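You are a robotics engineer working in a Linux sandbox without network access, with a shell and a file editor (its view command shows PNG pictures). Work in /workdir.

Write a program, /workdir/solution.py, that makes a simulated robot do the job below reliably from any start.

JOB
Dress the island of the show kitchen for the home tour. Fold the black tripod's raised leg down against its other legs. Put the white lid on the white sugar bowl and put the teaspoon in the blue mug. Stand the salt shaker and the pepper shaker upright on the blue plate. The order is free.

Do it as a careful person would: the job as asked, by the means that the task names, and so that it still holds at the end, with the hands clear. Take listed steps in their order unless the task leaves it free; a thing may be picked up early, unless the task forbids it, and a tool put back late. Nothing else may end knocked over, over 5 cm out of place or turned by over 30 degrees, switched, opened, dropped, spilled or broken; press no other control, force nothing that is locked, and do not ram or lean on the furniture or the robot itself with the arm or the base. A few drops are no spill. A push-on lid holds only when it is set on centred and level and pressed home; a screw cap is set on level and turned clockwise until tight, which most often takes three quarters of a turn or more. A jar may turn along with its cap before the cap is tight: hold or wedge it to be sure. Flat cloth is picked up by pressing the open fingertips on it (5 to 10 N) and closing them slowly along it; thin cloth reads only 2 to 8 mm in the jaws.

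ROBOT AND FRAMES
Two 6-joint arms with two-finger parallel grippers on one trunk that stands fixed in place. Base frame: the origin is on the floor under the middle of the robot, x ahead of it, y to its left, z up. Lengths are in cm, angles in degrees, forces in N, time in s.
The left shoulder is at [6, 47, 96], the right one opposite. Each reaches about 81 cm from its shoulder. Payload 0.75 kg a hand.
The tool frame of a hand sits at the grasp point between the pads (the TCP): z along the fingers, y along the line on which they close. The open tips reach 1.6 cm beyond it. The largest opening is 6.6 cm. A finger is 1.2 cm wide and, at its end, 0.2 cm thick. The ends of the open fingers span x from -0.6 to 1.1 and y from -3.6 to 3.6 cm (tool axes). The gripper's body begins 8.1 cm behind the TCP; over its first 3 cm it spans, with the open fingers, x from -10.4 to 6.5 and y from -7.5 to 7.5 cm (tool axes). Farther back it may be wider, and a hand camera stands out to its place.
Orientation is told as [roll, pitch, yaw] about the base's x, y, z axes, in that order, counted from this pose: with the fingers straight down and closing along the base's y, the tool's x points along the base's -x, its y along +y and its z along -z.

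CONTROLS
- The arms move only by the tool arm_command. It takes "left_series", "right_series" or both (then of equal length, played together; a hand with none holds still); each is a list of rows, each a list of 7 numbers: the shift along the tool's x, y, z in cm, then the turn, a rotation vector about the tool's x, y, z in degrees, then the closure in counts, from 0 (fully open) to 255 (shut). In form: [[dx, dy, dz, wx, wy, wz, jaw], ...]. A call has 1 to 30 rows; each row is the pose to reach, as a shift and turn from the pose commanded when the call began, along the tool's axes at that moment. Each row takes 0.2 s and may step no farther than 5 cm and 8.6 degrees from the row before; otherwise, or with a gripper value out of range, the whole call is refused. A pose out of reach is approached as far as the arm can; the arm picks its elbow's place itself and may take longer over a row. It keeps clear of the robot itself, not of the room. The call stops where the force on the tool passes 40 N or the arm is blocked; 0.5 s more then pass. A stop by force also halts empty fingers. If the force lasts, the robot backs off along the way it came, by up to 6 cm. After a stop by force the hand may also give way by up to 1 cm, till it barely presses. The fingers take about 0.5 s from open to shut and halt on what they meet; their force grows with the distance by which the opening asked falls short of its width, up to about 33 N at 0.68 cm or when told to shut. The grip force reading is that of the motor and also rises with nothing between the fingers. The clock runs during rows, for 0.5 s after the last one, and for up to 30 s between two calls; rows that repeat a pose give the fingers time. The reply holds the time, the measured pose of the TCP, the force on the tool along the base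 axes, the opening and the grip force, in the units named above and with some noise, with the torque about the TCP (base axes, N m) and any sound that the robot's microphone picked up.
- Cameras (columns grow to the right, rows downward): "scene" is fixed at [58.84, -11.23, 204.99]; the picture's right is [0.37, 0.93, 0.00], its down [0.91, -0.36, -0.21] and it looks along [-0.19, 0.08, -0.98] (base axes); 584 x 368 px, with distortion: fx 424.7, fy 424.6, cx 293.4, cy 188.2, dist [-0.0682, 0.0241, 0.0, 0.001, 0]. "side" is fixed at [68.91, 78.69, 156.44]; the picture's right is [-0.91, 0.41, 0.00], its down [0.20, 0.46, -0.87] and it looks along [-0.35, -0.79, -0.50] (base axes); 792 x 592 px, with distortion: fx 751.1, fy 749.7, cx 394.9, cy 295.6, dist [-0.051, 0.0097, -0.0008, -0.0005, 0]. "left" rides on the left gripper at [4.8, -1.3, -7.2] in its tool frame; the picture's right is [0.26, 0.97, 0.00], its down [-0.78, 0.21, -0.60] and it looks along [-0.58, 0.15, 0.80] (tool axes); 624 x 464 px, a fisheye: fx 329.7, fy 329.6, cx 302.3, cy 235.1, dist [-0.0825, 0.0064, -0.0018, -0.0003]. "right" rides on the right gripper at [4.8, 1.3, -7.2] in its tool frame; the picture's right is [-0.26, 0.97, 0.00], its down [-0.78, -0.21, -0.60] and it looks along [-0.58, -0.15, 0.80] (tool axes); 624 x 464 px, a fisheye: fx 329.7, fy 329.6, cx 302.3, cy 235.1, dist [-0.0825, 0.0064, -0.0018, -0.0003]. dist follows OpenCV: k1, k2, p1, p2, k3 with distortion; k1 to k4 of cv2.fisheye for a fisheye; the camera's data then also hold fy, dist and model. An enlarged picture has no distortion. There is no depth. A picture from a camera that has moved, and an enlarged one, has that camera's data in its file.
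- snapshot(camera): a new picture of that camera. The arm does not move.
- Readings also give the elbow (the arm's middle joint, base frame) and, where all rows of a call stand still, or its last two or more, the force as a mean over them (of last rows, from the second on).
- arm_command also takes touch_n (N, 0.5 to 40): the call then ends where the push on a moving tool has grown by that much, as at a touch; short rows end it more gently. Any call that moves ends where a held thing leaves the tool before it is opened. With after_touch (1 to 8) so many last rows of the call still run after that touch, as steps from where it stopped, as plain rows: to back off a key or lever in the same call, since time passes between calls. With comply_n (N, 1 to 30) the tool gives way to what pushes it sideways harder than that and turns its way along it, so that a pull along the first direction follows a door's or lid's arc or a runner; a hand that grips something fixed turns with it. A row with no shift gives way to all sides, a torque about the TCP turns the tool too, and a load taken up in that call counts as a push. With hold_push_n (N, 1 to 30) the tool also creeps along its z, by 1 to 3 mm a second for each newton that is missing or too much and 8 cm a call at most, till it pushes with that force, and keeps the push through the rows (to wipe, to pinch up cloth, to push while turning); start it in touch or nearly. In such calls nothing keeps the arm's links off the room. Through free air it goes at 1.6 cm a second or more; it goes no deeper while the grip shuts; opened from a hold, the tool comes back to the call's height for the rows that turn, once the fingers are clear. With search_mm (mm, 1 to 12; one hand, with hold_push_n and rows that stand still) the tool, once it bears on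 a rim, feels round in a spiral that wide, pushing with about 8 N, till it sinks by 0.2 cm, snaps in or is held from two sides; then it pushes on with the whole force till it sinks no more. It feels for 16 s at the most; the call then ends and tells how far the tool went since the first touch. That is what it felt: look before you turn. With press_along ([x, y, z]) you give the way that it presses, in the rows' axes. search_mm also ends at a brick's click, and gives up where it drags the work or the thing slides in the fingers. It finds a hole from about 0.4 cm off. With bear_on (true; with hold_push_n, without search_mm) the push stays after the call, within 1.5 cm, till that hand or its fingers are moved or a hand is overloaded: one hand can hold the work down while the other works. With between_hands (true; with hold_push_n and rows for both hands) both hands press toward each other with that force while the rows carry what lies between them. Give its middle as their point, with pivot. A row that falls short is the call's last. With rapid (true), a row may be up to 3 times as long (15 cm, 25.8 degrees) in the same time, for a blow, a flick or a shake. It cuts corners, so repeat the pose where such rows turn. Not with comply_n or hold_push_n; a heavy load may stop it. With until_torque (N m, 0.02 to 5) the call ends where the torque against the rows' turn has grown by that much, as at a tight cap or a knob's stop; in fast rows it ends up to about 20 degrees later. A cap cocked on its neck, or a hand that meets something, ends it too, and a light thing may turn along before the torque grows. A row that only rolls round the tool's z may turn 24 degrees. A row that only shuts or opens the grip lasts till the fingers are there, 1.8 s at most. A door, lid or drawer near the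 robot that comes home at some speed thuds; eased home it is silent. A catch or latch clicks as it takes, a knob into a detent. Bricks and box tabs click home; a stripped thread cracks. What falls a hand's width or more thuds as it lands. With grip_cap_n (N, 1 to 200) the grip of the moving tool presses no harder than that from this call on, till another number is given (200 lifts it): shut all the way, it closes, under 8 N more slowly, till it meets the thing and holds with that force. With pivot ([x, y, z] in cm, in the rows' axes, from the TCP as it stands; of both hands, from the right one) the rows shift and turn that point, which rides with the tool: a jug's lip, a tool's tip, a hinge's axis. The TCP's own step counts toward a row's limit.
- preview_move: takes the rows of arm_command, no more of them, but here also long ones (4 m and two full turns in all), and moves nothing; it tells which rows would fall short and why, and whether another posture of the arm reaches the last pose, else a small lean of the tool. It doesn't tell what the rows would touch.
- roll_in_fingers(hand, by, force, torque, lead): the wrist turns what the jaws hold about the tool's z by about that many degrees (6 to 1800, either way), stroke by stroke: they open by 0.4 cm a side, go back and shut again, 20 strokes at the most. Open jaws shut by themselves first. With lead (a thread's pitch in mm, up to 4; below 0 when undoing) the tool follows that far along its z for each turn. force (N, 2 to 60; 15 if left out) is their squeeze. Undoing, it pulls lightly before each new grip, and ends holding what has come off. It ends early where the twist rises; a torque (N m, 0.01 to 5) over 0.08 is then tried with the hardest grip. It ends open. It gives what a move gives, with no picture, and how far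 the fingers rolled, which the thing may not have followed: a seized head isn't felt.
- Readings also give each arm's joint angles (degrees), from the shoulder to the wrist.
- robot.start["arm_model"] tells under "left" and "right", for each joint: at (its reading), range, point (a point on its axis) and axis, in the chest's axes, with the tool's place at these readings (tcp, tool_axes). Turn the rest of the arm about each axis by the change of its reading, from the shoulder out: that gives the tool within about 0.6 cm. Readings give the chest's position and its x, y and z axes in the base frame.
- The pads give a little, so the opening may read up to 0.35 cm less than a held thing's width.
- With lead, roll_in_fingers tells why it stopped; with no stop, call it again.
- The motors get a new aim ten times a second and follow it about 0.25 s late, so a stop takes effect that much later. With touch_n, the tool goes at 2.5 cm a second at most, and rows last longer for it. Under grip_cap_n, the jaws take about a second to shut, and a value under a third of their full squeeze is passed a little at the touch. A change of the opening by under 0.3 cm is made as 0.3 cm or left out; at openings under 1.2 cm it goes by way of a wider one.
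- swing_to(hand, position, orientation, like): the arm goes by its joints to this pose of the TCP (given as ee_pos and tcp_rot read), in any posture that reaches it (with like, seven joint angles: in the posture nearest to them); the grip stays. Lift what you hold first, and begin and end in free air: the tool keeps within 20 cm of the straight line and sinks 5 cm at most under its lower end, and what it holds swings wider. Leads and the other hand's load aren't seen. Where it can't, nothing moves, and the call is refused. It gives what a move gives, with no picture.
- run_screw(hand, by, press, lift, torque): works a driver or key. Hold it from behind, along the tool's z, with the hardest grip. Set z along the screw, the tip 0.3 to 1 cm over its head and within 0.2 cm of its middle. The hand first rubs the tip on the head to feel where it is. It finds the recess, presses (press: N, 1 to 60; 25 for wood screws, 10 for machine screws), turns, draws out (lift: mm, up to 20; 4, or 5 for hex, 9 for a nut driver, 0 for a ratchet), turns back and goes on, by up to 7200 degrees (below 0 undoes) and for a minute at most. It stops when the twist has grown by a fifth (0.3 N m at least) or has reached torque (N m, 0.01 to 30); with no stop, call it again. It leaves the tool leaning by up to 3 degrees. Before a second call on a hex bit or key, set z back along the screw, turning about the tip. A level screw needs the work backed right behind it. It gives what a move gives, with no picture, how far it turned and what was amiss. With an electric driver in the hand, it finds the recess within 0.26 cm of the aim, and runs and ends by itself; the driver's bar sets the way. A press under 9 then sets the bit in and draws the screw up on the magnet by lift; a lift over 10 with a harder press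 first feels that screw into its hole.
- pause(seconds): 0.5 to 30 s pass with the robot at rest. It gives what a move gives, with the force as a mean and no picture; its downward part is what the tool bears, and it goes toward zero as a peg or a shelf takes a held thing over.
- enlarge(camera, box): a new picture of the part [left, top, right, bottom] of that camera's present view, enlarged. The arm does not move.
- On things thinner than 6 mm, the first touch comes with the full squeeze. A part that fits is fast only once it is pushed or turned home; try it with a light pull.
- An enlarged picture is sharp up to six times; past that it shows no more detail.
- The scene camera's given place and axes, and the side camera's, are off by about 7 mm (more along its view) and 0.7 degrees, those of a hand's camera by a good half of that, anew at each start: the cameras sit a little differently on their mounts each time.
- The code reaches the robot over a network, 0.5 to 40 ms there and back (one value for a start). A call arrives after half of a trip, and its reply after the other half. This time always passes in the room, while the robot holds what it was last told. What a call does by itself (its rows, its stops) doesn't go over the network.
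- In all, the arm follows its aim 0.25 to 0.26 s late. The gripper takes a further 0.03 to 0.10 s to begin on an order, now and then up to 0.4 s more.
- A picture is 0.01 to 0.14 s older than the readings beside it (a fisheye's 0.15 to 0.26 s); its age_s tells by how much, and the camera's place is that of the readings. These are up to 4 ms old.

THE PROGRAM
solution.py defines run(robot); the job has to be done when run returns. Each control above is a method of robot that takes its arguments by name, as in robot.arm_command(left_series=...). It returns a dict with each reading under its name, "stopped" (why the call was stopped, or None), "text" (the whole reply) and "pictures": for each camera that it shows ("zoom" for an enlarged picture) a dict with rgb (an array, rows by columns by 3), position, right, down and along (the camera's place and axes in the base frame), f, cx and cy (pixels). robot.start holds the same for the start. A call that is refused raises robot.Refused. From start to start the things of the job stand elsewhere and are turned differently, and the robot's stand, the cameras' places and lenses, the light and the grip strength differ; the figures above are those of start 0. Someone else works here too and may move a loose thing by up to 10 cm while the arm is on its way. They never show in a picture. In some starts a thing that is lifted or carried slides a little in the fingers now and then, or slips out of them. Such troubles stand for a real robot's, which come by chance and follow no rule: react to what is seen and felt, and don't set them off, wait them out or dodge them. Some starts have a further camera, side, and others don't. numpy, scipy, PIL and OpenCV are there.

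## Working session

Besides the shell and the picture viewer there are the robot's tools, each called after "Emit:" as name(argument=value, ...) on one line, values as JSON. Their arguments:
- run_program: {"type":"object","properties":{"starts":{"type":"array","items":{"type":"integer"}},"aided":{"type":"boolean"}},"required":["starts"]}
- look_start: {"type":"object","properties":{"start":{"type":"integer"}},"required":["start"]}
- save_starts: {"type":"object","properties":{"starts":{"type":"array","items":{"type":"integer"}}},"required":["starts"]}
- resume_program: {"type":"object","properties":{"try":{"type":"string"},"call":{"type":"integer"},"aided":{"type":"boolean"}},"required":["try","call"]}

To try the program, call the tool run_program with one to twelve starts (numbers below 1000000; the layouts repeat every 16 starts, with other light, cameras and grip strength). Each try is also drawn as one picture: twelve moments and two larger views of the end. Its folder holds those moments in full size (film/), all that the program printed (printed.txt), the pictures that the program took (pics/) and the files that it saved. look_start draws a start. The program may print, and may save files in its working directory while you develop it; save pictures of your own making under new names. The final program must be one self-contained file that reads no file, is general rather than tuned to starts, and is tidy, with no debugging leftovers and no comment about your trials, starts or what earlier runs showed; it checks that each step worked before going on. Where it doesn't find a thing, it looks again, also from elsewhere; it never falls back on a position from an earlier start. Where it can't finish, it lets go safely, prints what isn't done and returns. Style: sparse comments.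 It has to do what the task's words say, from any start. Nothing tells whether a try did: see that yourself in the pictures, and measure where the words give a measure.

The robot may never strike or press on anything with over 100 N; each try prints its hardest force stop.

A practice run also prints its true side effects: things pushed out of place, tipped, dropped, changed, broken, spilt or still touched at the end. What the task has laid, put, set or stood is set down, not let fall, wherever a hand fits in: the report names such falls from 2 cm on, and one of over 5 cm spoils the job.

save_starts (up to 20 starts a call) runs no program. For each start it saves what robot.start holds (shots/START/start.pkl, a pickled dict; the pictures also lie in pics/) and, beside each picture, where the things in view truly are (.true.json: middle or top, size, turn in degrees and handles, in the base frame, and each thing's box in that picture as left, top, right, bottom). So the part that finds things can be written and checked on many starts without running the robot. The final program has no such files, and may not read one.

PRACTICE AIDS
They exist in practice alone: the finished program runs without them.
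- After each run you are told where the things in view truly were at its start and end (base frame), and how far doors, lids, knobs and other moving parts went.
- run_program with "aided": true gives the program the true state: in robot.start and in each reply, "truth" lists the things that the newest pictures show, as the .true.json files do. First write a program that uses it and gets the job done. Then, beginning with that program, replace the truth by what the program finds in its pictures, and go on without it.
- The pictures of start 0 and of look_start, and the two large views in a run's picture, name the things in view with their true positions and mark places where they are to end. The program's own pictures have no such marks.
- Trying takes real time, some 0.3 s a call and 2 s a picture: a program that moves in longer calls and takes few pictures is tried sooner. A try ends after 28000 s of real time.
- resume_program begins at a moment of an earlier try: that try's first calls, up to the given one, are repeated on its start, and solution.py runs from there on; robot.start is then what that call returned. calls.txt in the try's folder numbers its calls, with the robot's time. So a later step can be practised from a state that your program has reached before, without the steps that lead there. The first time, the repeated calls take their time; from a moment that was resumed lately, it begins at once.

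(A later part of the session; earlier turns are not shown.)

```bash
cd /workdir; cat dev/src/60_job*
```

```text
# ---------------------------------------------------------------- the job

# Tool position (left arm; mirrored for the right), turn from the arm's own direction, tilt and roll.
CALIBRATION_VIEWS = [(42, 25, 114, 0, 0, 0), (35, 35, 115, 30, 50, 0), (50, 35, 114, 75, 50, 0),
                     (35, 20, 114, 90, 40, -165), (35, 35, 115, 45, 50, -150), (55, 20, 115, 0, 50, 150),
                     (35, 35, 115, -45, 40, 150), (40, 5, 114, -30, 50, 0)]
SEARCH_VIEWS = [(38, 25, 128, 0, 35, -150), (46, 45, 124, 0, 35, -150), (54, 35, 120, 0, 35, -150),
                (30, 35, 122, 0, 35, -150), (30, 15, 124, 0, 35, -150), (38, 5, 124, 0, 50, -150),
                (55, 20, 115, 0, 50, -150)]
OVER_EVERYTHING = Obstacles(floor=TOP + 17.5)
OVER_THE_THINGS = Obstacles(floor=TOP + 10)
HOLDERS = {"bowl": BOWL, "mug": MUG, "plate": PLATE}
FOLDED = 4
AWKWARD = 14
RECOGNISED = 0.25
MOST_TRIES = 5


def parked(arm):
    return arm.joints_for(Pose(np.array([23, arm.outward * 64, 118.0]), hand_axes(arm.outward * 45, 0)))


def is_parked(arm):
    return norm(arm.pose.p - arm.true_pose(parked(arm)).p) < 3


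def confirm(sights, name, shape, pose):
    """The pose of a thing that should still be about where it was found."""
    spread = [0.6, 0.6] if shape.round else [0.6, 0.6, 5]
    x, score = search(sights, shape, on_counter(pose), spread)
    if score < RECOGNISED or (np.abs(x) > 1.5 * np.array(spread)).any():
        raise Moved(f"the {name} is not where it was")
    return on_counter(pose)(x)


def lie_of(sights, cargo, found):
    """The pose of a thing on the counter; it lies the usual way up unless another fits clearly better."""
    poses = [found @ lie for lie in cargo.lies]
    scores = [search(sights, cargo.shape, on_counter(pose), [0.6, 0.6, 5])[1] for pose in poses]
    return poses[np.argmax([scores[0] + 0.04, *scores[1:]])]


def perch_of(sights, cargo, found):
    """The pose of a thing that rests on another one, where it may be tipped."""
    def placing(x):
        return found.nudged(np.r_[x, 0])

    return placing(wide_search(sights, cargo.shape, placing, [1, 1, 0.7, 18, 18])[0])


def opening_of(sights, tripod):
    """How far a nearly folded leg stands open; the tripod may have shifted and rolled a little."""
    def placing(x):
        return on_counter(tripod)(x[:2]) @ leg_pose(6 + x[2], x[3])

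    x, score = wide_search(sights, UPPER_LEG, placing, [0.4, 0.5, 9, 6])
    return 6 + x[2] if score > RECOGNISED else np.inf


@dataclass
class Load:
    """What a hand holds, where it was taken from, and its pose in the tool's frame."""
    arm: Arm
    cargo: Cargo
    source: Pose
    held: Pose

    @property
    def pose(self):
        return self.arm.pose @ self.held

    def tool_for(self, pose):
        return pose @ self.held.inverse()

    def apart(self, one, other):
        return norm(one.apply(self.cargo.spine) - other.apply(self.cargo.spine)).max()

    def gripped(self):
        return self.cargo.held_gaps[0] < self.arm.gap < self.cargo.held_gaps[1]

    def measure(self, close, overhead):
        """Fit how the thing sits in the fingers; it counts as having slid only if a small shift does not do."""
        tool, shape, slides = self.arm.pose, self.cargo.shape, np.array(self.cargo.slides)
        sights = [close, overhead] if overhead.shown(shape, self.pose) > 80 else [close]
        shift, settled = search(sights, shape, self.pose.shifted, [0.25] * 3, tries=600)
        if settled > RECOGNISED:
            self.held = tool.inverse() @ self.pose.shifted(shift)

        foot, head = self.held.apply(self.cargo.spine)
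        along, closing = unit((head - foot) * [1, 0, 1]), np.array([0.0, 1, 0])
        axes = np.array([along, np.cross(closing, along), closing])
        pivot = foot + along * (([PAD_X, 0, 0.8] - foot) @ along)

        def placing(x):
            x = np.r_[x, np.zeros(6 - len(x))]
            change = Pose(pivot + x[[0, 1, 3]] @ axes, from_rotvec(x[[5, 4, 2]] @ axes))
            return tool @ change @ self.held.shifted(-pivot)

        sights = [close] if shape.round else sights
        best, to_beat = self.pose, max(fit_score(sights, shape, self.pose), RECOGNISED) + self.cargo.doubt
        for x, _ in search(sights, shape, placing, 0.2 * slides), wide_search(sights, shape, placing, slides):
            pose = placing(refine(sights, shape, placing, np.r_[x, 0, 0, 0], [*2 * slides, 0.4, 6, 6]))
            if fit_score(sights, shape, pose) > to_beat:
                best, to_beat = pose, fit_score(sights, shape, pose)
        self.held = tool.inverse() @ best


class Job:
    def __init__(self, robot):
        self.robot = robot
        self.arms = [Arm(robot, side) for side in ("left", "right")]
        self.scene = View(robot.start["pictures"]["scene"])
        self.grain = self.empty_mouth = None
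        self.things, self.obstacles = Things(), OVER_EVERYTHING
        self.witnessed, self.vain_searches = set(), 0

    # ------------------------------------------------------------ looking

    def tour(self, arm, views):
        """Stop at each of these views that the arm can reach, high over the counter."""
        for x, y, z, turn, tilt, roll in views:
            place = np.array([x, y * arm.outward, z], float)
            azimuth = heading(place - arm.shoulder) - turn * arm.outward
            q = arm.joints_for(Pose(place, hand_axes(azimuth, tilt, roll * arm.outward)))
            path = q is not None and route(arm, arm.read, q, OVER_EVERYTHING, hand_points(FULL_GAP))
            if path:
                with reported():
                    arm.hurry(path)
                    yield
        self.park(arm)

    def calibrate(self):
        for arm in self.arms:
            self.park(arm)
        for enough in (6, 5):
            mosaic = overhead_mosaic(self.robot)
            pictures = [[arm.picture() for _ in self.tour(arm, CALIBRATION_VIEWS)] for arm in self.arms]
            self.scene.pose = calibrate(self.arms, mosaic, pictures)
            self.grain = GrainMap(mosaic.placed(self.scene.pose))
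            if all(len(arm.sightings) >= enough for arm in self.arms):
                return
        raise Trouble("the hand cameras cannot be located over the counter")

    def overview(self):
        survey = Survey(overhead_mosaic(self.robot).placed(self.scene.pose))
        return find_things(survey, self.witnessed, self.empty_mouth)

    def survey(self):
        """Find the things from above; for any that are missing, look again and then from the hands."""
        for arm in self.arms:
            self.park(arm)
        self.things = self.overview()
        if not self.things.complete():
            self.things = self.overview()
        if not self.things.complete() and self.vain_searches < 2:
            self.search_from_hands()
            self.vain_searches += not self.things.complete()
        self.obstacles = self.things.obstacles()

    def search_from_hands(self):
        for arm in self.arms:
            for _ in self.tour(arm, (view for view in SEARCH_VIEWS if not self.things.complete())):
                with reported():
                    close = self.close_up(arm)
                    close.view.rgb = close.view.rgb * (close.hidden == 0)[..., None]
                    survey = Survey(close.view)
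                    for shape, pose in self.things.bodies():
                        survey.claim(shape, pose)
                    self.things.add_missing(find_things(survey, self.witnessed))

    def glance(self, arm, point):
        """The edges in an enlarged overhead picture round a point, without the hand."""
        size = np.array(self.scene.rgb.shape[1::-1])
        span = size * 0.07 * self.scene.focal[0] / (self.scene.pose.p[2] - TOP)
        corner = np.clip(self.scene.project(point) - span / 2, 0, size - 1 - span)
        picture = self.robot.enlarge(camera="scene", box=np.r_[corner, corner + span].tolist())["pictures"]["zoom"]
        return Edges(View(picture).placed(self.scene.pose)).without(HAND_PARTS + finger_parts(arm.gap), arm.pose)

    def close_up(self, arm):
        return Edges(arm.look(self.grain)).without(finger_parts(arm.gap), arm.pose)

    def watch(self, load):
        """Check the grip and measure the load; returns the pictures with the load masked."""
        if not load.gripped():
            if load.cargo.shape.round and load.arm.gap < 0.3:
                load.arm.load = None
            raise Trouble(f"the {load.cargo.name} has slipped in the fingers")
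        sights = [self.close_up(load.arm), self.glance(load.arm, load.pose.p)]
        load.measure(*sights)
        return [edges.without(load.cargo.shape.parts, load.pose) for edges in sights]

    # ------------------------------------------------------------ getting clear

    @staticmethod
    def rise(arm, floor, outline):
        """Lift the hand till the outline is over this height, or as far as the arm can."""
        needed = floor + 1 - arm.pose.apply(outline)[:, 2].min()
        for share in (1, 0.6, 0.3):
            q = raised(arm, arm.read, share * needed)
            path = q is not None and straight_path(arm, arm.read, q)
            if path and needed > 0.5:
                return arm.follow(path)

    def park(self, arm):
        """Take a hand out of the overhead camera's view."""
        obstacles, hand = self.obstacles + OVER_THE_THINGS, hand_points(round(arm.gap, 1))
        for _ in range(3):
            with reported():
                if not is_parked(arm):
                    self.rise(arm, obstacles.floor, hand)
                    if path := route(arm, arm.read, parked(arm), obstacles, hand, 3.0):
                        arm.hurry(path)
                    else:
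                        self.rise(arm, OVER_EVERYTHING.floor, hand)
                if not arm.aim_known or not is_parked(arm):
                    arm.swing(parked(arm))
                return

    @staticmethod
    def withdraw(arm):
        """Back the fingers out along their own line, as far as the arm can."""
        for distance in (STAND_OFF, 3.0, 1.5):
            if arm.joints_for(backed(arm.pose, distance)) is not None:
                return arm.move(backed(arm.pose, distance), step=0.8)

    def recover(self):
        """Set down what is held and get the hands out from among the things."""
        for arm in self.arms:
            for action in (self.put_back, self.put_back, self.lower_and_let_go, self.lower_and_let_go, self.let_go):
                if arm.load:
                    with reported():
                        action(arm.load)
            if not is_parked(arm):
                with reported():
                    self.withdraw(arm)

    def put_back(self, load):
        self.deliver(load, laid_down(load.cargo, free_places(load.cargo, load.source, self.things)))

    def lower_and_let_go(self, load):
        arm = load.arm
        drop = self.obstacles.drop(arm.pose.apply(laden(load.cargo, load.held.inverse())))
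        arm.move(arm.pose.shifted(-max(drop - 0.2, 0) * UP), step=0.5, learn=False)
        self.let_go(load)

    # ------------------------------------------------------------ the steps

    def fold_leg(self):
        arm, axes, path = plan_fold(self.arms, self.things)
        arm.open_to(0)
        arm.hurry(path)
        tripod = self.things.tripod
        tripod = confirm([self.glance(arm, tripod.apply([6, 0, 3]))], "tripod", TRIPOD, tripod)
        widest = min(self.things.opening + 8, WIDEST_OPENING)
        arm.move(pressing(tripod, widest, axes), within=0.2)
        tripod = confirm([self.glance(arm, tripod.apply([6, 0, 3]))], "tripod", TRIPOD, tripod)
        arc = [arm.joints_for(pressing(tripod, opening, axes)) for opening in np.linspace(widest, 0, 24)]
        if any(q is None for q in arc):
            raise Trouble("the tripod's leg is out of reach")
        arm.follow(arc, learn=False)
        arm.move(pressing(tripod, 0, axes, beyond=0.5), step=0.3, learn=False)
        arm.move(pressing(tripod, 15, axes), learn=False)
        self.withdraw(arm)
        if opening_of([self.close_up(arm), self.glance(arm, tripod.apply([-8, 0, 4]))], tripod) > FOLDED:
            raise Trouble("the leg is not all the way down")
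        self.witnessed.add("leg")

    def take(self, cargo, plan):
        """Close in on a thing, looking again at each stage, then grasp and lift it."""
        arm, found = plan.arm, plan.pick.thing
        arm.open_to(cargo.wide)
        arm.hurry(plan.approach)
        sights = [self.close_up(arm), self.glance(arm, found.p)]
        tool, perched = found @ plan.grip, found.p[2] > TOP + 0.1
        thing = (perch_of if perched else lie_of)(sights, cargo, found)
        grip = thing.inverse() @ (Pose(thing.apply(plan.grip.p), tool.R) if perched else tool)
        thing = confirm(sights, cargo.name, cargo.shape, thing)
        for distance, step, within in ((1.4, 1.0, 0.2), (0, 0.4, 0.12)):
            arm.move(backed(thing @ grip, distance), step, within)
            thing = confirm([self.close_up(arm)], cargo.name, cargo.shape, thing)
        for deeper in (0, 0.3):
            tool = (thing @ grip).shifted(-deeper * UP)
            if deeper or norm(tool.p - arm.pose.p) > 0.3:
                arm.move(tool, step=0.4, within=0.15, learn=not deeper)
            arm.open_to(cargo.width + 0.6, rows=4)
            arm.open_to(0)
            load = Load(arm, cargo, plan.source, arm.pose.inverse() @ thing)
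            if load.gripped():
                arm.load, self.obstacles = load, self.things.obstacles(plan.source)
                arm.move(arm.pose.shifted(LIFT * UP), step=0.6)
                self.watch(load)
                return load
            arm.open_to(cargo.wide, rows=3)
            thing = confirm([self.close_up(arm)], cargo.name, cargo.shape, thing)
        raise Trouble(f"the fingers missed the {cargo.name}")

    def holder_shift(self, sights, name):
        """How far the thing that takes the load has shifted since the survey."""
        before = getattr(self.things, name)
        shift = confirm(sights, name, HOLDERS[name], before).p - before.p
        return shift if norm(shift) > 0.15 else np.zeros(3)

    def set_down(self, load, goal, place):
        """Lower a load from above its place in stages; tells whether it has come to rest there."""
        arm, planned, target = load.arm, load.held, place
        for height in (goal.near, 0):
            sights = self.watch(load)
            if load.apart(load.held, planned) > 0.6:
                return False
            if goal.holder:
                target = place.shifted(self.holder_shift(sights, goal.holder))
            arm.move(load.tool_for(goal.above(target, max(height, goal.near))), within=0.3 * load.cargo.slack)
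        arm.move(load.tool_for(target).shifted(-0.1 * UP), step=max(0.25, goal.near / 15), learn=False)
        sights = self.watch(load)
        if goal.holder:
            target = place.shifted(self.holder_shift(sights, goal.holder))
        return load.apart(load.pose, target) < load.cargo.slack

    def deliver(self, load, goal):
        """Carry a load to a goal and set it down; when it slides in the fingers, the way is planned anew."""
        arm = load.arm
        for _ in range(5):
            place, path = plan_delivery(arm, load.cargo, load.held.inverse(), goal, self.obstacles)
            arm.follow(path)
            over = arm.pose
            try:
                if self.set_down(load, goal, place.thing):
                    return self.let_go(load)
            finally:
                if arm.load and norm(over.p - arm.pose.p) > 0.5:
                    arm.move(Pose(over.p, arm.pose.R), step=0.6)
        raise Trouble(f"the {load.cargo.name} does not come to rest")

    def let_go(self, load):
        arm, cargo = load.arm, load.cargo
        self.obstacles += Obstacles.around(cargo.shape, load.pose)
        arm.open_to(max(arm.gap, 0.9) + 0.5)
        arm.load = None
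        arm.open_to(cargo.loose, rows=2)
        self.withdraw(arm)

    def find_again(self, load, name):
        """Look for a holder that has been moved, if need be with the hand taken back out of the view."""
        arm, things = load.arm, self.things
        seen = self.overview()
        if getattr(seen, name) is None:
            height = HOLDERS[name].points[:, 2].max()
            goal = laid_down(load.cargo, free_places(load.cargo, load.source, things), hover=height + 2)
            obstacles = self.obstacles + Obstacles(floor=TOP + height)
            arm.follow(plan_delivery(arm, load.cargo, load.held.inverse(), goal, obstacles)[1])
            seen = self.overview()
        if getattr(seen, name) is None:
            raise Trouble(f"the {name} is not to be seen")
        things.shakers = [shaker for shaker in things.shakers if shaker is load.source or not things.on_plate(shaker)]
        things.shakers += [shaker for shaker in seen.shakers
                           if seen.on_plate(shaker) and norm((shaker.p - load.pose.p)[:2]) > 2 * SHAKER_RADIUS]
        setattr(things, name, getattr(seen, name))
        self.obstacles = things.obstacles(load.source)

    def carry(self, cargo, sources, aim):
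        goal = aim(self.arms, self.things)
        plan = plan_transfer(self.arms, cargo, sources, goal, self.things)
        if plan is None or plan.cost > AWKWARD:
            staged = plan_staging(self.arms, cargo, sources[0], goal, self.things)
            plan = staged if staged and (plan is None or staged.cost < plan.cost - 3) else plan
        if plan is None:
            raise Trouble(f"no safe way found to carry the {cargo.name}")
        self.witnessed.discard(cargo.name)
        load = self.take(cargo, plan)
        try:
            self.deliver(load, plan.goal)
        except Moved:
            self.find_again(load, goal.holder)
            self.deliver(load, aim(self.arms, self.things))
        if plan.goal is goal:
            self.witnessed.add(cargo.name)

    def place_lid(self):
        self.carry(LID_CARGO, [self.things.lid], on_bowl)

    def place_spoon(self):
        self.empty_mouth = self.things.mouth
        self.carry(SPOON_CARGO, [self.things.spoon], in_mug)

    def place_shaker(self):
        self.carry(SHAKER_CARGO, self.things.loose_shakers(), on_plate)

    def open_steps(self):
        """Each step that is not done yet, with its action if the things for it have been found."""
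        things = self.things
        standing = len(things.shakers) - len(things.loose_shakers())
        steps = [("fold the tripod's leg", things.folded, things.tripod, self.fold_leg),
                 ("put the lid on the bowl", things.covered, things.lid and things.bowl, self.place_lid),
                 ("put the teaspoon in the mug", things.filled, things.spoon and things.mug, self.place_spoon)]
        steps += [(f"stand the {order} shaker on the plate", standing > k, len(things.shakers) == 2 and things.plate,
                   self.place_shaker) for k, order in enumerate(("first", "second"))]
        return {name: action if ready else None for name, done, ready, action in steps if not done}

    def work(self):
        for arm in self.arms:
            arm.swing(parked(arm))
        self.calibrate()
        tries = collections.Counter()
        while True:
            self.survey()
            steps = self.open_steps()
            name = next((name for name, action in steps.items() if action and tries[name] < MOST_TRIES), None)
            if name is None:
                return
            tries[name] += 1
            try:
                steps[name]()
            except MISHAPS as mishap:
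                print(f"Trying to {name}: {mishap}")
                self.recover()
                if tries[name] == 3:
                    self.calibrate()


def run(robot):
    job = Job(robot)
    with reported():
        job.work()
    undone = job.open_steps()
    print("Not done: " + "; ".join(undone) if undone else "The island is dressed.")
```

```bash
cd /workdir; grep -v "follow\|jaw" runs/019_start12/log.txt | cut -c1-220 | sed -n 1,120p; ls runs/019_start12; cat dev/t_log.py
```

```text
 194/ 144 CALIBRATED [8, 8] [0.3  0.27]
 284/ 144 SURVEY #1 {'tripod': [39.78, 20.08], 'opening': 47, 'folded': False, 'lid': [36.2, 8.89], 'bowl': [66.17, 8.14], 'covered': False, 'mug': [44.83, -8.58], 'filled': False, 'spoon': [32.53, -12.56], 'plate': [53.
 287/ 144 FOLD left
 308/ 218   confirm tripod #2 [0.91] shift [-0.05  0.44] 1.5
 310/ 220   confirm tripod #3 [0.91] shift [ 0.04 -0.12] 0.4
 327/ 233   OPENING 6.7 [ 0.38 -0.42  0.66  5.1 ] #4,5 [0.68 0.78] tripod [39.77 20.4  91.5 ] 5.28
 399/ 247 SURVEY #6 {'tripod': [39.88, 19.87], 'opening': 1, 'folded': False, 'lid': [36.2, 8.89], 'bowl': [66.17, 8.14], 'covered': False, 'mug': [44.82, -8.58], 'filled': False, 'spoon': [32.53, -12.56], 'plate': [53.5
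 401/ 247 FOLD left
 421/ 291   confirm tripod #7 [0.82] shift [-0.1   0.07] 0.4
 424/ 293   confirm tripod #8 [0.81] shift [ 0.02 -0.01] 0.0
 437/ 306   OPENING -2.6 [ 0.02 -0.4  -8.64 -6.  ] #9,10 [0.8  0.43] tripod [39.79 19.93 91.5 ] 6.40
 487/ 318 SURVEY #11 {'tripod': [39.9, 19.9], 'opening': 7, 'folded': True, 'lid': [36.2, 8.89], 'bowl': [66.17, 8.14], 'covered': False, 'mug': [44.82, -8.58], 'filled': False, 'spoon': [32.53, -12.56], 'plate': [53.5, 
 487/ 318 END 15:19:40 15:27:47
cal.pkl
calls.txt
film
film.png
log.txt
pics
printed.txt
s001.jpg
s001.pkl
s006.jpg
s006.pkl
s011.jpg
s011.pkl
solution.py
v002.jpg
v002.pkl
v003.jpg
v003.pkl
v004.jpg
v004.pkl
v005.jpg
v005.pkl
v007.jpg
v007.pkl
v008.jpg
v008.pkl
v009.jpg
v009.pkl
v010.jpg
v010.pkl


# ---- development logging (not part of the final program)
import pickle as _pk, time as _tm, traceback as _tb
np.set_printoptions(precision=2, suppress=True, linewidth=200)
_LOG = {"n": 0, "t0": _tm.time(), "rec": [], "clock": 0}
def _log(*a):
    with open("log.txt", "a") as f: print("%4d/%4d" % (_tm.time() - _LOG["t0"], _LOG["clock"]), *a, file=f)
def _wrap(owner, name, after):
    get = (lambda: globals()[name]) if owner is None else (lambda: owner.__dict__[name])
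    raw = get(); static = isinstance(raw, staticmethod); fn = raw.__func__ if static else raw
    def w(*a, **k):
        try: r = fn(*a, **k)
        except Trouble as e:
            if not getattr(e, "seen", 0): _log("TROUBLE in", name, e); e.seen = 1
            raise
        after(r, *a, **k); return r
    if owner is None: globals()[name] = w
    else: setattr(owner, name, staticmethod(w) if static else w)
def _name(shape): return next((k for k, v in globals().items() if v is shape), "?")
def _tr(r, arm, reply):
    _LOG["clock"] = reply.get("clock", 0); arm.force = np.array(reply[arm.side + "_contact_force"]); arm.gf = reply[arm.side + "_grasp_force"]
_wrap(Arm, "take_readings", _tr)
_wrap(Arm, "command", lambda *a, **k: None)
_wrap(Arm, "line", lambda *a, **k: None)
_wrap(Arm, "follow", lambda r, arm, path, learn=True: _log("   follow", arm.side[0], len(path), "at", arm.pose.p, "err", (arm.pose.p - arm.true_pose(path[-1]).p), "q", arm.read.round().astype(int), "F", arm.force.round().astype(int), "gap", arm.gap))
_wrap(Arm, "open_to", lambda r, arm, gap, rows=1: _log("   jaw", round(gap, 2), "->", arm.gap, arm.gf))
def _shot(sights, shape, pose, tag):
    ns = []
    for edges in sights:
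        _LOG["n"] += 1; v = edges.view; ns.append(_LOG["n"])
        im = np.ascontiguousarray(v.rgb[..., ::-1]); im = (255 * (im / 255.) ** .75).astype(np.uint8)
        cv2.drawContours(im, cv2.findContours(edges.hidden, cv2.RETR_LIST, cv2.CHAIN_APPROX_NONE)[0], -1, (255, 128, 0), 1)
        px = v.project(pose.apply(edges.outline(shape, pose)[0][::3]))
        for p in px[edges.visible(px)]: cv2.circle(im, (int(round(p[0])), int(round(p[1]))), 1, (0, 0, 255), -1)
        cv2.putText(im, "%d %s" % (_LOG["n"], tag), (5, 20), 0, .6, (0, 255, 0), 2)
        cv2.imwrite("v%03d.jpg" % _LOG["n"], im)
        _pk.dump(dict(view=v.__dict__ | {"pose": (v.pose.p, v.pose.R), "rgb": cv2.imencode(".jpg", v.rgb, [1, 96])[1]}, hidden=np.packbits(edges.hidden), shape=_name(shape), pose=(pose.p, pose.R), tag=tag), open("v%03d.pkl" % _LOG["n"], "wb"))
    return "#" + ",".join(map(str, ns))
def _scores(sights, shape, pose): return np.array([fit_score([e], shape, pose) for e in sights])
_confirm = confirm
def confirm(sights, name, shape, pose, *a):
    try: r = _confirm(sights, name, shape, pose, *a)
    except Trouble as e:
        _log("  confirm FAILED", name, _shot(sights, shape, pose, name + " failed"), _scores(sights, shape, pose)); e.seen = 1
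        raise
    _log("  confirm", name, _shot(sights, shape, r, name), _scores(sights, shape, r), "shift", (r.p - pose.p)[:2], round(norm(to_rotvec(r.R @ pose.R.T)), 1))
    return r
_measure = Load.measure
def _m(load, *sights):
    before = load.pose; _measure(load, *sights); w = load.pose; sh = load.cargo.shape
    _log("  held", load.cargo.name, _shot(sights, sh, w, "held"), _scores(sights, sh, before), "->", _scores(sights, sh, w), "moved", w.p - before.p, "turn %.1f" % norm(to_rotvec(w.R @ before.R.T)), "at", w.p, "axis", unit(w.R @ np.diff(load.cargo.spine, axis=0)[0]), "gap", load.arm.gap)
Load.measure = _m
def _things(r, survey, *a):
    _LOG["n"] += 1
    cv2.imwrite("s%03d.jpg" % _LOG["n"], survey.view.rgb[..., ::-1], [1, 95])
    _pk.dump(survey.view.__dict__ | {"pose": (survey.view.pose.p, survey.view.pose.R), "rgb": None}, open("s%03d.pkl" % _LOG["n"], "wb"))
    _log("SURVEY #%d" % _LOG["n"], {k: (v.p[:2].round(2).tolist() if isinstance(v, Pose) else [s.p.round(2).tolist() for s in v] if isinstance(v, list) else v) for k, v in r.__dict__.items() if k not in ("clutter", "mouth")})
_wrap(None, "find_things", _things)
_wrap(None, "plan_transfer", lambda r, arms, cargo, src, goal, th: _log("PLAN", cargo.name, goal.holder, r and (r.arm.side, round(r.cost, 1), round(angle_between((r.pick.thing @ r.grip).R[:, 2], -UP)))))
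_wrap(None, "plan_delivery", lambda r, *a: _log("DELIVER", r[0].thing.p, round(r[0].cost, 1), len(r[1])))
_wrap(Job, "set_down", lambda r, job, load, goal, place: _log("  SET_DOWN", r, "apart %.2f" % load.apart(load.pose, place)))
_wrap(None, "lie_of", lambda r, sights, cargo, found: len(cargo.lies) > 1 and _log("  LIE", r.R[2, 2] > 0, np.array([search(sights, cargo.shape, on_counter(found @ l), [0.6, 0.6, 5])[1] for l in cargo.lies])))
_wrap(None, "perch_of", lambda r, sights, cargo, found: _log("  PERCH", r.p, r.R[:, 2]))
_wrap(Job, "search_from_hands", lambda r, job: _log("HAND SEARCH", job.things.complete()))
def _open(r, sights, tripod):
    placing = lambda x: on_counter(tripod)(x[:2]) @ leg_pose(6 + x[2], x[3])
    x, score = wide_search(sights, UPPER_LEG, placing, [0.4, 0.5, 9, 6])
    _log("  OPENING %.1f" % r, x, _shot(sights, UPPER_LEG, placing(x), "leg"), _scores(sights, UPPER_LEG, placing(x)), "tripod", tripod.p, "%.2f" % heading(tripod.R[:, 0]))
_wrap(None, "opening_of", _open)
_wrap(Job, "watch", lambda *a: None)
_wrap(Job, "take", lambda *a: None)
_wrap(None, "plan_fold", lambda r, *a: _log("FOLD", r[0].side))
def _cal(r, job):
    _log("CALIBRATED", [len(a.sightings) for a in job.arms], np.array([a.sight_errors(a.calibration).std() for a in job.arms]))
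    _pk.dump([a.calibration for a in job.arms], open("cal.pkl", "wb"))
_wrap(Job, "calibrate", _cal)
_run = run
def run(robot):
    try: _run(robot)
    except Exception: _log(_tb.format_exc()); print(_tb.format_exc()[-600:])
    _log("END", _tm.strftime("%H:%M:%S", _tm.gmtime(_LOG["t0"])), _tm.strftime("%H:%M:%S", _tm.gmtime()))
```

```bash
cd /workdir; cat dev/src/40_survey.py; cat dev/lib.py
```

```text
# ---------------------------------------------------------------- finding things from above

COUNTER_COLOUR = np.array([1.14, 0.96, 0.9])


def ramp(value, low, high):
    return np.clip((value - low) / (high - low), 0, 1)


class Survey(Edges):
    """A picture from above, turned to look straight down, with the tone of each pixel."""

    def __init__(self, picture):
        grid, place = Grid(0.1), picture.pose.p
        view = picture.ideal((place[2] - TOP) / grid.step, (place[:2] - grid.low)[::-1] / grid.step)
        view.pose = Pose(place, np.array([[0.0, 1, 0], [1, 0, 0], [0, 0, -1]]))
        view.rgb, seen = picture.sample(grid.points(TOP))
        super().__init__(view)
        colours = blur(view.rgb, 1.0)
        middle = np.median(colours[240:500, 350:1250][seen[240:500, 350:1250]], 0)
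        red, green, blue = np.moveaxis(np.log((colours + 4) / (middle + 4) * COUNTER_COLOUR, dtype=np.float32), -1, 0)
        plain = 1 - ramp(np.hypot(red - blue, 2 * green - red - blue), 0.13, 0.26)
        dark = 1 - ramp(green, -0.7, -0.2)
        bluish = ramp(blue - red, 0.25, 0.5)
        small = sum(tone - cv2.morphologyEx(blur(tone, 2), cv2.MORPH_OPEN, disc(26)) for tone in (plain, bluish))
        contrast = blur(norm(self.slopes), 3)
        self.tones = {"grey": plain * seen, "white": plain * ramp(green, 0.05, 0.35), "dark": dark * seen,
                      "blue": bluish, "steel": np.clip(small, 0, 1) * (1 - dark)}
        self.tones["shade"] = self.tones["grey"] * (1 - self.tones["white"])
        self.tones["chrome"] = self.tones["steel"] * ramp(contrast, 0.03, 0.09)
        self.foreign = seen & ((plain * green > 0.4) | (green < -1.1) | (red - green > 0.7))
        self.claimed, self.spectra = np.zeros_like(self.hidden), {}

    def correlate(self, name, image, kernel):
        """The image's correlation with a kernel that is centred on pixel zero, at half the size."""
        if name not in self.spectra:
            self.spectra[name] = fft.fft2(sum(image[i::2, j::2] for i in (0, 1) for j in (0, 1)) / 4)
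        return fft.ifft2(self.spectra[name] * np.conj(fft.fft2(kernel))).real

    def candidates(self, shape, count):
        """Poses at which the shape's top layer matches the picture's edges and tone best."""
        top = replace(shape, layers=shape.layers[:1])
        middle = np.array([np.clip(self.view.pose.p[0], 44, 56), self.view.pose.p[1], TOP])
        height = TOP + self.outline(top, Pose(middle))[0][:, 2].mean()
        centre = self.view.project([*middle[:2], height])
        size = np.array(self.hidden.shape) // 2
        best, turns = np.zeros(size), np.zeros(size)
        for yaw in [0] if shape.round else range(0, 360, 2 if np.ptp(shape.points[:, 0]) > 20 else 4):
            pose = Pose(middle, rot_z(yaw))
            points, normals = self.outline(top, pose)
            columns, rows = np.round((self.view.project(pose.apply(points)) - centre) / 2).astype(int).T
            lines = np.zeros(size, np.complex64)
            np.add.at(lines, (rows, columns), np.square(normals @ [1, 1j]) / len(points))
            area = np.roll(self.tone_weights(top, pose)[0][::2, ::2], -np.round(centre[::-1] / 2).astype(int), (0, 1))
            tone = np.maximum(self.correlate(shape.tones[0], self.tones[shape.tones[0]], 4 * area), 0)
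            match = (self.correlate("edges", self.directions, lines) + 0.3) * tone
            turns, best = np.where(match > best, yaw, turns), np.maximum(best, match)
        peaks = np.argwhere((best == ndimage.maximum_filter(best, 15)) & (best > 0.02))
        peaks = peaks[np.argsort(-best[tuple(peaks.T)])[:count]]
        rays = np.c_[(2 * peaks[:, ::-1] + 0.5 - self.view.centre) / self.view.focal, np.ones(len(peaks))]
        places = meet_plane(self.view.pose.p, rays @ self.view.pose.R.T, height)
        return [Pose(np.r_[place[:2], TOP], rot_z(turns[tuple(peak)])) for place, peak in zip(places, peaks)]

    def tone_weights(self, shape, pose):
        """For each layer, weights that average over it; what surrounds a slim thing counts against it."""
        covered, weights = np.zeros_like(self.hidden), []
        for layer in shape.layers:
            before = covered.copy()
            draw_parts(self.view, layer, pose, covered)
            weights.append((covered - before) / np.float32(cv2.countNonZero(covered - before) + 1))
        if shape.tones[0] in ("steel", "chrome", "dark"):
            band = cv2.dilate(covered, disc(6)) - cv2.dilate(covered, disc(2))
            weights[0] -= band / np.float32(cv2.countNonZero(band) + 1)
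        return weights

    def rating(self, shape, pose):
        shares = [np.vdot(self.tones[tone], w) for tone, w in zip(shape.tones, self.tone_weights(shape, pose))]
        in_sight = self.shown(shape, pose) / max(len(self.outline(shape, pose)[0]), 1)
        return fit_score([self], shape, pose) * min(shares) * in_sight

    def find(self, shape, least, count=8):
        """The poses at which the shape is rated above least, best first."""
        rated = []
        for pose in self.candidates(shape, count):
            x, _ = search([self], shape, on_counter(pose), [0.6, 0.6] if shape.round else [0.8, 0.8, 4], tries=200)
            rated.append((self.rating(shape, on_counter(pose)(x)), on_counter(pose)(x)))
        found = []
        for rating, pose in sorted(rated, key=lambda entry: -entry[0]):
            if rating > least and all(norm(pose.p - other.p) > 3.5 for other in found):
                found.append(pose)
        return found

    def claim(self, shape, pose):
        """Keep what has been recognised from being taken for something else; of the plate, only the blue."""
        covered = np.zeros_like(self.hidden)
        draw_parts(self.view, shape.parts + shape.unseen, pose, covered)
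        self.claimed |= cv2.dilate(covered, disc(8))
        taken = cv2.dilate(covered, disc(2)) * (self.tones["blue"] if shape is PLATE else 1)
        for tone in ("steel", "chrome"):
            self.tones[tone] = self.tones[tone] * (1 - taken)
            self.spectra.pop(tone, None)

    def first(self, shape, least):
        for pose in self.find(shape, least):
            self.claim(replace(shape, unseen=[]) if shape is MUG else shape, pose)
            return pose
        return None

    def shakers(self, plate):
        """The two best fits of a cap with a shaker's body under it."""
        rated, camera = [], self.view.pose.p
        for cap in self.find(CAP, 0.08):
            foot, top = cap, cap.p + CAP_HEIGHT * UP
            if plate and norm((cap.p - plate.p)[:2]) < PLATE_FLAT + SHAKER_RADIUS:
                foot = Pose(meet_plane(camera, top - camera, top[2] + PLATE_FLOOR) - CAP_HEIGHT * UP)
            body = search([self], SHAKER, on_counter(foot), [0.3, 0.3], tries=100)[1]
            rated.append((self.rating(CAP, cap) * body, foot))
        return [foot for rating, foot in sorted(rated, key=lambda entry: -entry[0])[:2] if rating > 0.065]

    def handle_turn(self, mug):
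        body = np.zeros_like(self.hidden)
        draw_parts(self.view, MUG.parts, mug, body)
        beyond = (self.tones["blue"] - 0.4) * (1 - cv2.dilate(body, disc(2)))

        def blueness(yaw):
            handle = np.zeros_like(body)
            draw_parts(self.view, MUG_HANDLE, Pose(mug.p, rot_z(yaw)), handle)
            return beyond[handle > 0].sum()

        return rot_z(max(range(0, 360, 4), key=blueness))

    def bowl_and_lid(self, covered):
        """The bowl's body and the lid on it, each fitted by itself."""
        seat = on_counter(covered.shifted(LID_SEAT * UP))
        lid = seat(search([self], LID, seat, [1.0, 1.0])[0])
        body, stand = replace(BOWL, layers=BOWL.layers[1:]), on_counter(covered)
        return stand(search([self.without(LID.parts, lid, 2)], body, stand, [1.0, 1.0])[0]), lid

    def mouth(self, mug):
        """The relative brightness of what shows within the mug's rim."""
        points = Grid(0.1, (-3.5, -3.5), (3.5, 3.5)).points(MUG_RIM)
        light = np.log(blur(self.view.sample(mug.p + points)[0].mean(-1), 1.0) + 12)[norm(points[..., :2]) < 3.1]
        return light - np.median(light)

    def leg_opening(self, tripod):
        return max(range(54), key=lambda opening: fit_score([self], UPPER_LEG, tripod @ leg_pose(opening)))

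    def clutter(self, beyond):
        """Posts round whatever else stands on the counter beyond some x; only a white plate is low."""
        plate = self.first(replace(PLATE, tones=("white",)), 0.15)
        posts = [[*plate.p[:2], 10.0, TOP + 3.5]] if plate else []
        grid = Grid(0.1)
        other = (blur(self.foreign, 4) > 0.5) & (self.claimed == 0) & (grid.points(TOP)[..., 0] > beyond)
        depth = cv2.distanceTransform(np.uint8(other), cv2.DIST_L2, 5)
        while depth.max() > 13:
            cell = np.unravel_index(depth.argmax(), depth.shape)
            posts.append([*grid.at(cell, 0)[:2], grid.step * depth[cell] + 1, TOP + 12])
            cv2.circle(depth, cell[::-1], int(depth[cell]) + 10, 0, -1)
        return Obstacles(posts)


@dataclass
class Things:
    """Where everything is; None or missing where it has not been found."""
    tripod: Pose = None
    opening: float = None
    folded: bool = False
    lid: Pose = None
    bowl: Pose = None
    covered: bool = False
    mug: Pose = None
    mouth: np.ndarray = None
    filled: bool = False
    spoon: Pose = None
    plate: Pose = None
    shakers: list = field(default_factory=list)
    clutter: Obstacles = Obstacles()

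    def on_plate(self, shaker):
        return self.plate is not None and norm((shaker.p - self.plate.p)[:2]) < PLATE_FLAT - SHAKER_RADIUS / 2

    def loose_shakers(self):
        return [shaker for shaker in self.shakers if not self.on_plate(shaker)]

    def complete(self):
        needed = (self.tripod, self.bowl, self.lid or self.covered, self.mug, self.spoon or self.filled, self.plate)
        return all(needed) and len(self.shakers) == 2

    def add_missing(self, other):
        for keys in "tripod opening folded", "bowl covered", "lid", "mug filled", "spoon", "plate":
            if getattr(self, keys.split()[0]) is None:
                vars(self).update({key: getattr(other, key) for key in keys.split()})
        new = [shaker for shaker in other.shakers if all(norm(shaker.p - old.p) > 3.5 for old in self.shakers)]
        self.shakers = (self.shakers + new)[:2]

    def bodies(self, *without):
        things = [(TRIPOD, self.tripod), (LID, self.lid), (COVERED_BOWL if self.covered else BOWL, self.bowl),
                  (FILLED_MUG if self.filled else MUG, self.mug), (SPOON, self.spoon), (PLATE, self.plate),
                  *[(SHAKER, shaker) for shaker in self.shakers]]
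        if self.tripod and all(self.tripod is not other for other in without):
            things += [(LEG, self.tripod @ leg_pose(self.opening + doubt)) for doubt in (-4, 5)]
        return [(shape, pose) for shape, pose in things if pose and all(pose is not other for other in without)]

    def obstacles(self, *without):
        return sum(itertools.starmap(Obstacles.around, self.bodies(*without)), self.clutter)


def find_things(survey, witnessed, empty_mouth=None):
    """What a survey shows. It is too coarse to prove a step by itself; witnessed names those seen done close up."""
    things = Things(tripod=survey.first(TRIPOD, 0.15), mug=survey.first(MUG, 0.15), bowl=survey.first(BOWL, 0.45))
    if things.tripod:
        things.opening = survey.leg_opening(things.tripod)
        things.folded = "leg" in witnessed and things.opening < 15
        survey.claim(LEG, things.tripod @ leg_pose(things.opening))
    if things.mug:
        things.mug = Pose(things.mug.p, survey.handle_turn(things.mug))
        survey.claim(MUG, things.mug)
        things.mouth = survey.mouth(things.mug)
        changed = empty_mouth is not None and np.sum(np.abs(things.mouth - empty_mouth) > 0.2) >= 5
        things.filled = changed or "teaspoon" in witnessed
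    if things.bowl:
        things.lid = survey.first(LID, 0.55)
    elif covered := survey.first(COVERED_BOWL, 0.45):
        things.bowl, lid = survey.bowl_and_lid(covered)
        things.covered = "lid" in witnessed and norm((lid.p - things.bowl.p)[:2]) < 0.3
        things.lid = None if things.covered else lid.shifted(0.3 * UP)
    things.plate = survey.first(PLATE, 0.4)
    things.spoon = survey.first(SPOON, 0.36 if things.filled else 0.31)
    things.filled &= things.spoon is None
    things.shakers = survey.shakers(things.plate)
    for shaker in things.shakers:
        survey.claim(SHAKER, shaker)
    things.clutter = survey.clutter(things.tripod.p[0] if things.tripod else 45)
    return things
"""dev helper: load the sources as one module and rebuild saved data"""
import glob,pickle,json,sys,types
sys.path.insert(0,'/workdir/dev')
src=''.join(open(f).read() for f in sorted(glob.glob('/workdir/dev/src/[0-9]*.py')))
import os
open(f'/tmp/allsrc{os.getpid()}.tmp','w').write(src); os.replace(f'/tmp/allsrc{os.getpid()}.tmp','/tmp/allsrc.py')
sys.path.insert(0,'/tmp')
from allsrc import *
import allsrc
from mont import mont
np.set_printoptions(precision=2,suppress=True,linewidth=170)
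def mkview(d):
    v=View.__new__(View); v.__dict__.update(d); v.pose=Pose(*d['pose']); return v
def truth(i):
    T={}
    for f in glob.glob(f'/workdir/shots/{i%16}/pics/*.true.json'):
        for t in json.load(open(f))['things']: T[t['name']]=t
    return T
def load(folder):
    D=pickle.load(open(f'/workdir/runs/{folder}/data.pkl','rb'))
    m=mkview(D['mosaic']); m.pose=m.pose.nudged(D['change']); D['m']=m
    return D
def bgr(x): return np.ascontiguousarray(x[...,::-1])
def crop(view,point,half,scale):
    c=view.project(point); M=np.array([[scale,0,half*scale-scale*c[0]],[0,scale,half*scale-scale*c[1]]],float)
    im=cv2.warpAffine(view.rgb,M,(int(2*half*scale),)*2,flags=cv2.INTER_CUBIC)
    return bgr(im),(lambda P: view.project(P)*scale+M[:,2])
def dots(im,px,col=(0,0,255),r=1):
    for p in np.reshape(px,(-1,2)):
        if np.isfinite(p).all() and abs(p).max()<1e5: cv2.circle(im,(int(round(p[0])),int(round(p[1]))),r,col,-1)
FOLD={0:'008_start0',**{i:f'009_start{i}' for i in range(1,9)},**{i:f'010_start{i}' for i in range(9,16)}}
def circle(c,r,z,n=48):
    a=np.linspace(0,2*np.pi,n,endpoint=False); return np.c_[c[0]+r*np.cos(a),c[1]+r*np.sin(a),np.full(n,z)]
def mugaxis(T):
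    t=T['mug']; a=np.radians(t['yaw']); return np.array(t['centre'][:2])-1.85*np.array([np.cos(a),np.sin(a)])
class Fake:
    def __init__(s,start): s.start=start
def arms_of(D):
    arms=[Arm(Fake(D['start']),s) for s in ('left','right')]
    for a,c in zip(arms,D['cal']): a.calibration=c
    return arms
def plane(v,o,e1,e2,r1,r2,s,step=1):
    u=np.arange(*r1,s); z=np.arange(r2[1],r2[0],-s)
    G=o+u[None,:,None]*e1+z[:,None,None]*e2
    im=bgr(v.sample(G)[0]).copy(); im=(255*(im/255.)**0.6).astype(np.uint8)
    for k in range(int(np.ceil(r1[0]/step))*step,int(r1[1])+1,step):
        for h in range(int(np.ceil(r2[0]/step))*step,int(r2[1])+1,step): cv2.drawMarker(im,(int((k-r1[0])/s),int((r2[1]-h)/s)),(0,0,255) if k%10 and h%10 else (0,255,0),cv2.MARKER_CROSS,7)
    return im
def gauge(i):
    R,t=json.load(open(f'/workdir/runs/{FOLD[i%16]}/gauge.json')); return lambda c:np.array(R)@np.array(c)[:2]+t
def run_file(folder,kind,n):
    folder=glob.glob(f'/workdir/runs/*{folder}')[-1]
    return [f[:-4] for f in (f'{folder}/{kind}{n:03d}.pkl',f'{folder}/{kind}{n:02d}.pkl') if glob.glob(f)][0]
def survey_of(folder,n):
    f=run_file(folder,'s',n); v=mkview(pickle.load(open(f+'.pkl','rb'))); v.rgb=bgr(cv2.imread(f+'.jpg')); return Survey(v)
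def edges_of(folder,n):
    d=pickle.load(open(run_file(folder,'v',n)+'.pkl','rb')); v=mkview(d['view'])
    if v.rgb.ndim<3: v.rgb=cv2.imdecode(v.rgb,1)
    h,w=v.rgb.shape[:2]
    return Edges(v,np.unpackbits(d['hidden'])[:h*w].reshape(h,w).copy()),Pose(*d['pose']),d
def pic(f):
    d=json.load(open(f[:-4]+'.json')); d['rgb']=bgr(cv2.imread(f)); return d
class Replay:
    """serves a run's saved pictures in order"""
    class Refused(Exception): pass
    def __init__(s,folder):
        s.folder=glob.glob(f'/workdir/runs/*{folder}')[-1]; n=int(s.folder.split('start')[-1])
        s.start=pickle.load(open(f'/workdir/shots/{n%16}/start.pkl','rb'))
        s.files=sorted(glob.glob(s.folder+'/pics/*.png'),key=lambda f:int(f.split('/')[-1].split('_')[0]))[4:]
    def next(s,kind):
        while not s.files[0].endswith(kind+'.png'): s.files.pop(0)
        s.last=s.files.pop(0); return {'pictures':{kind:pic(s.last)}}
    def snapshot(s,camera): return s.next(camera)
    def enlarge(s,camera,box): return s.next('zoom')
```

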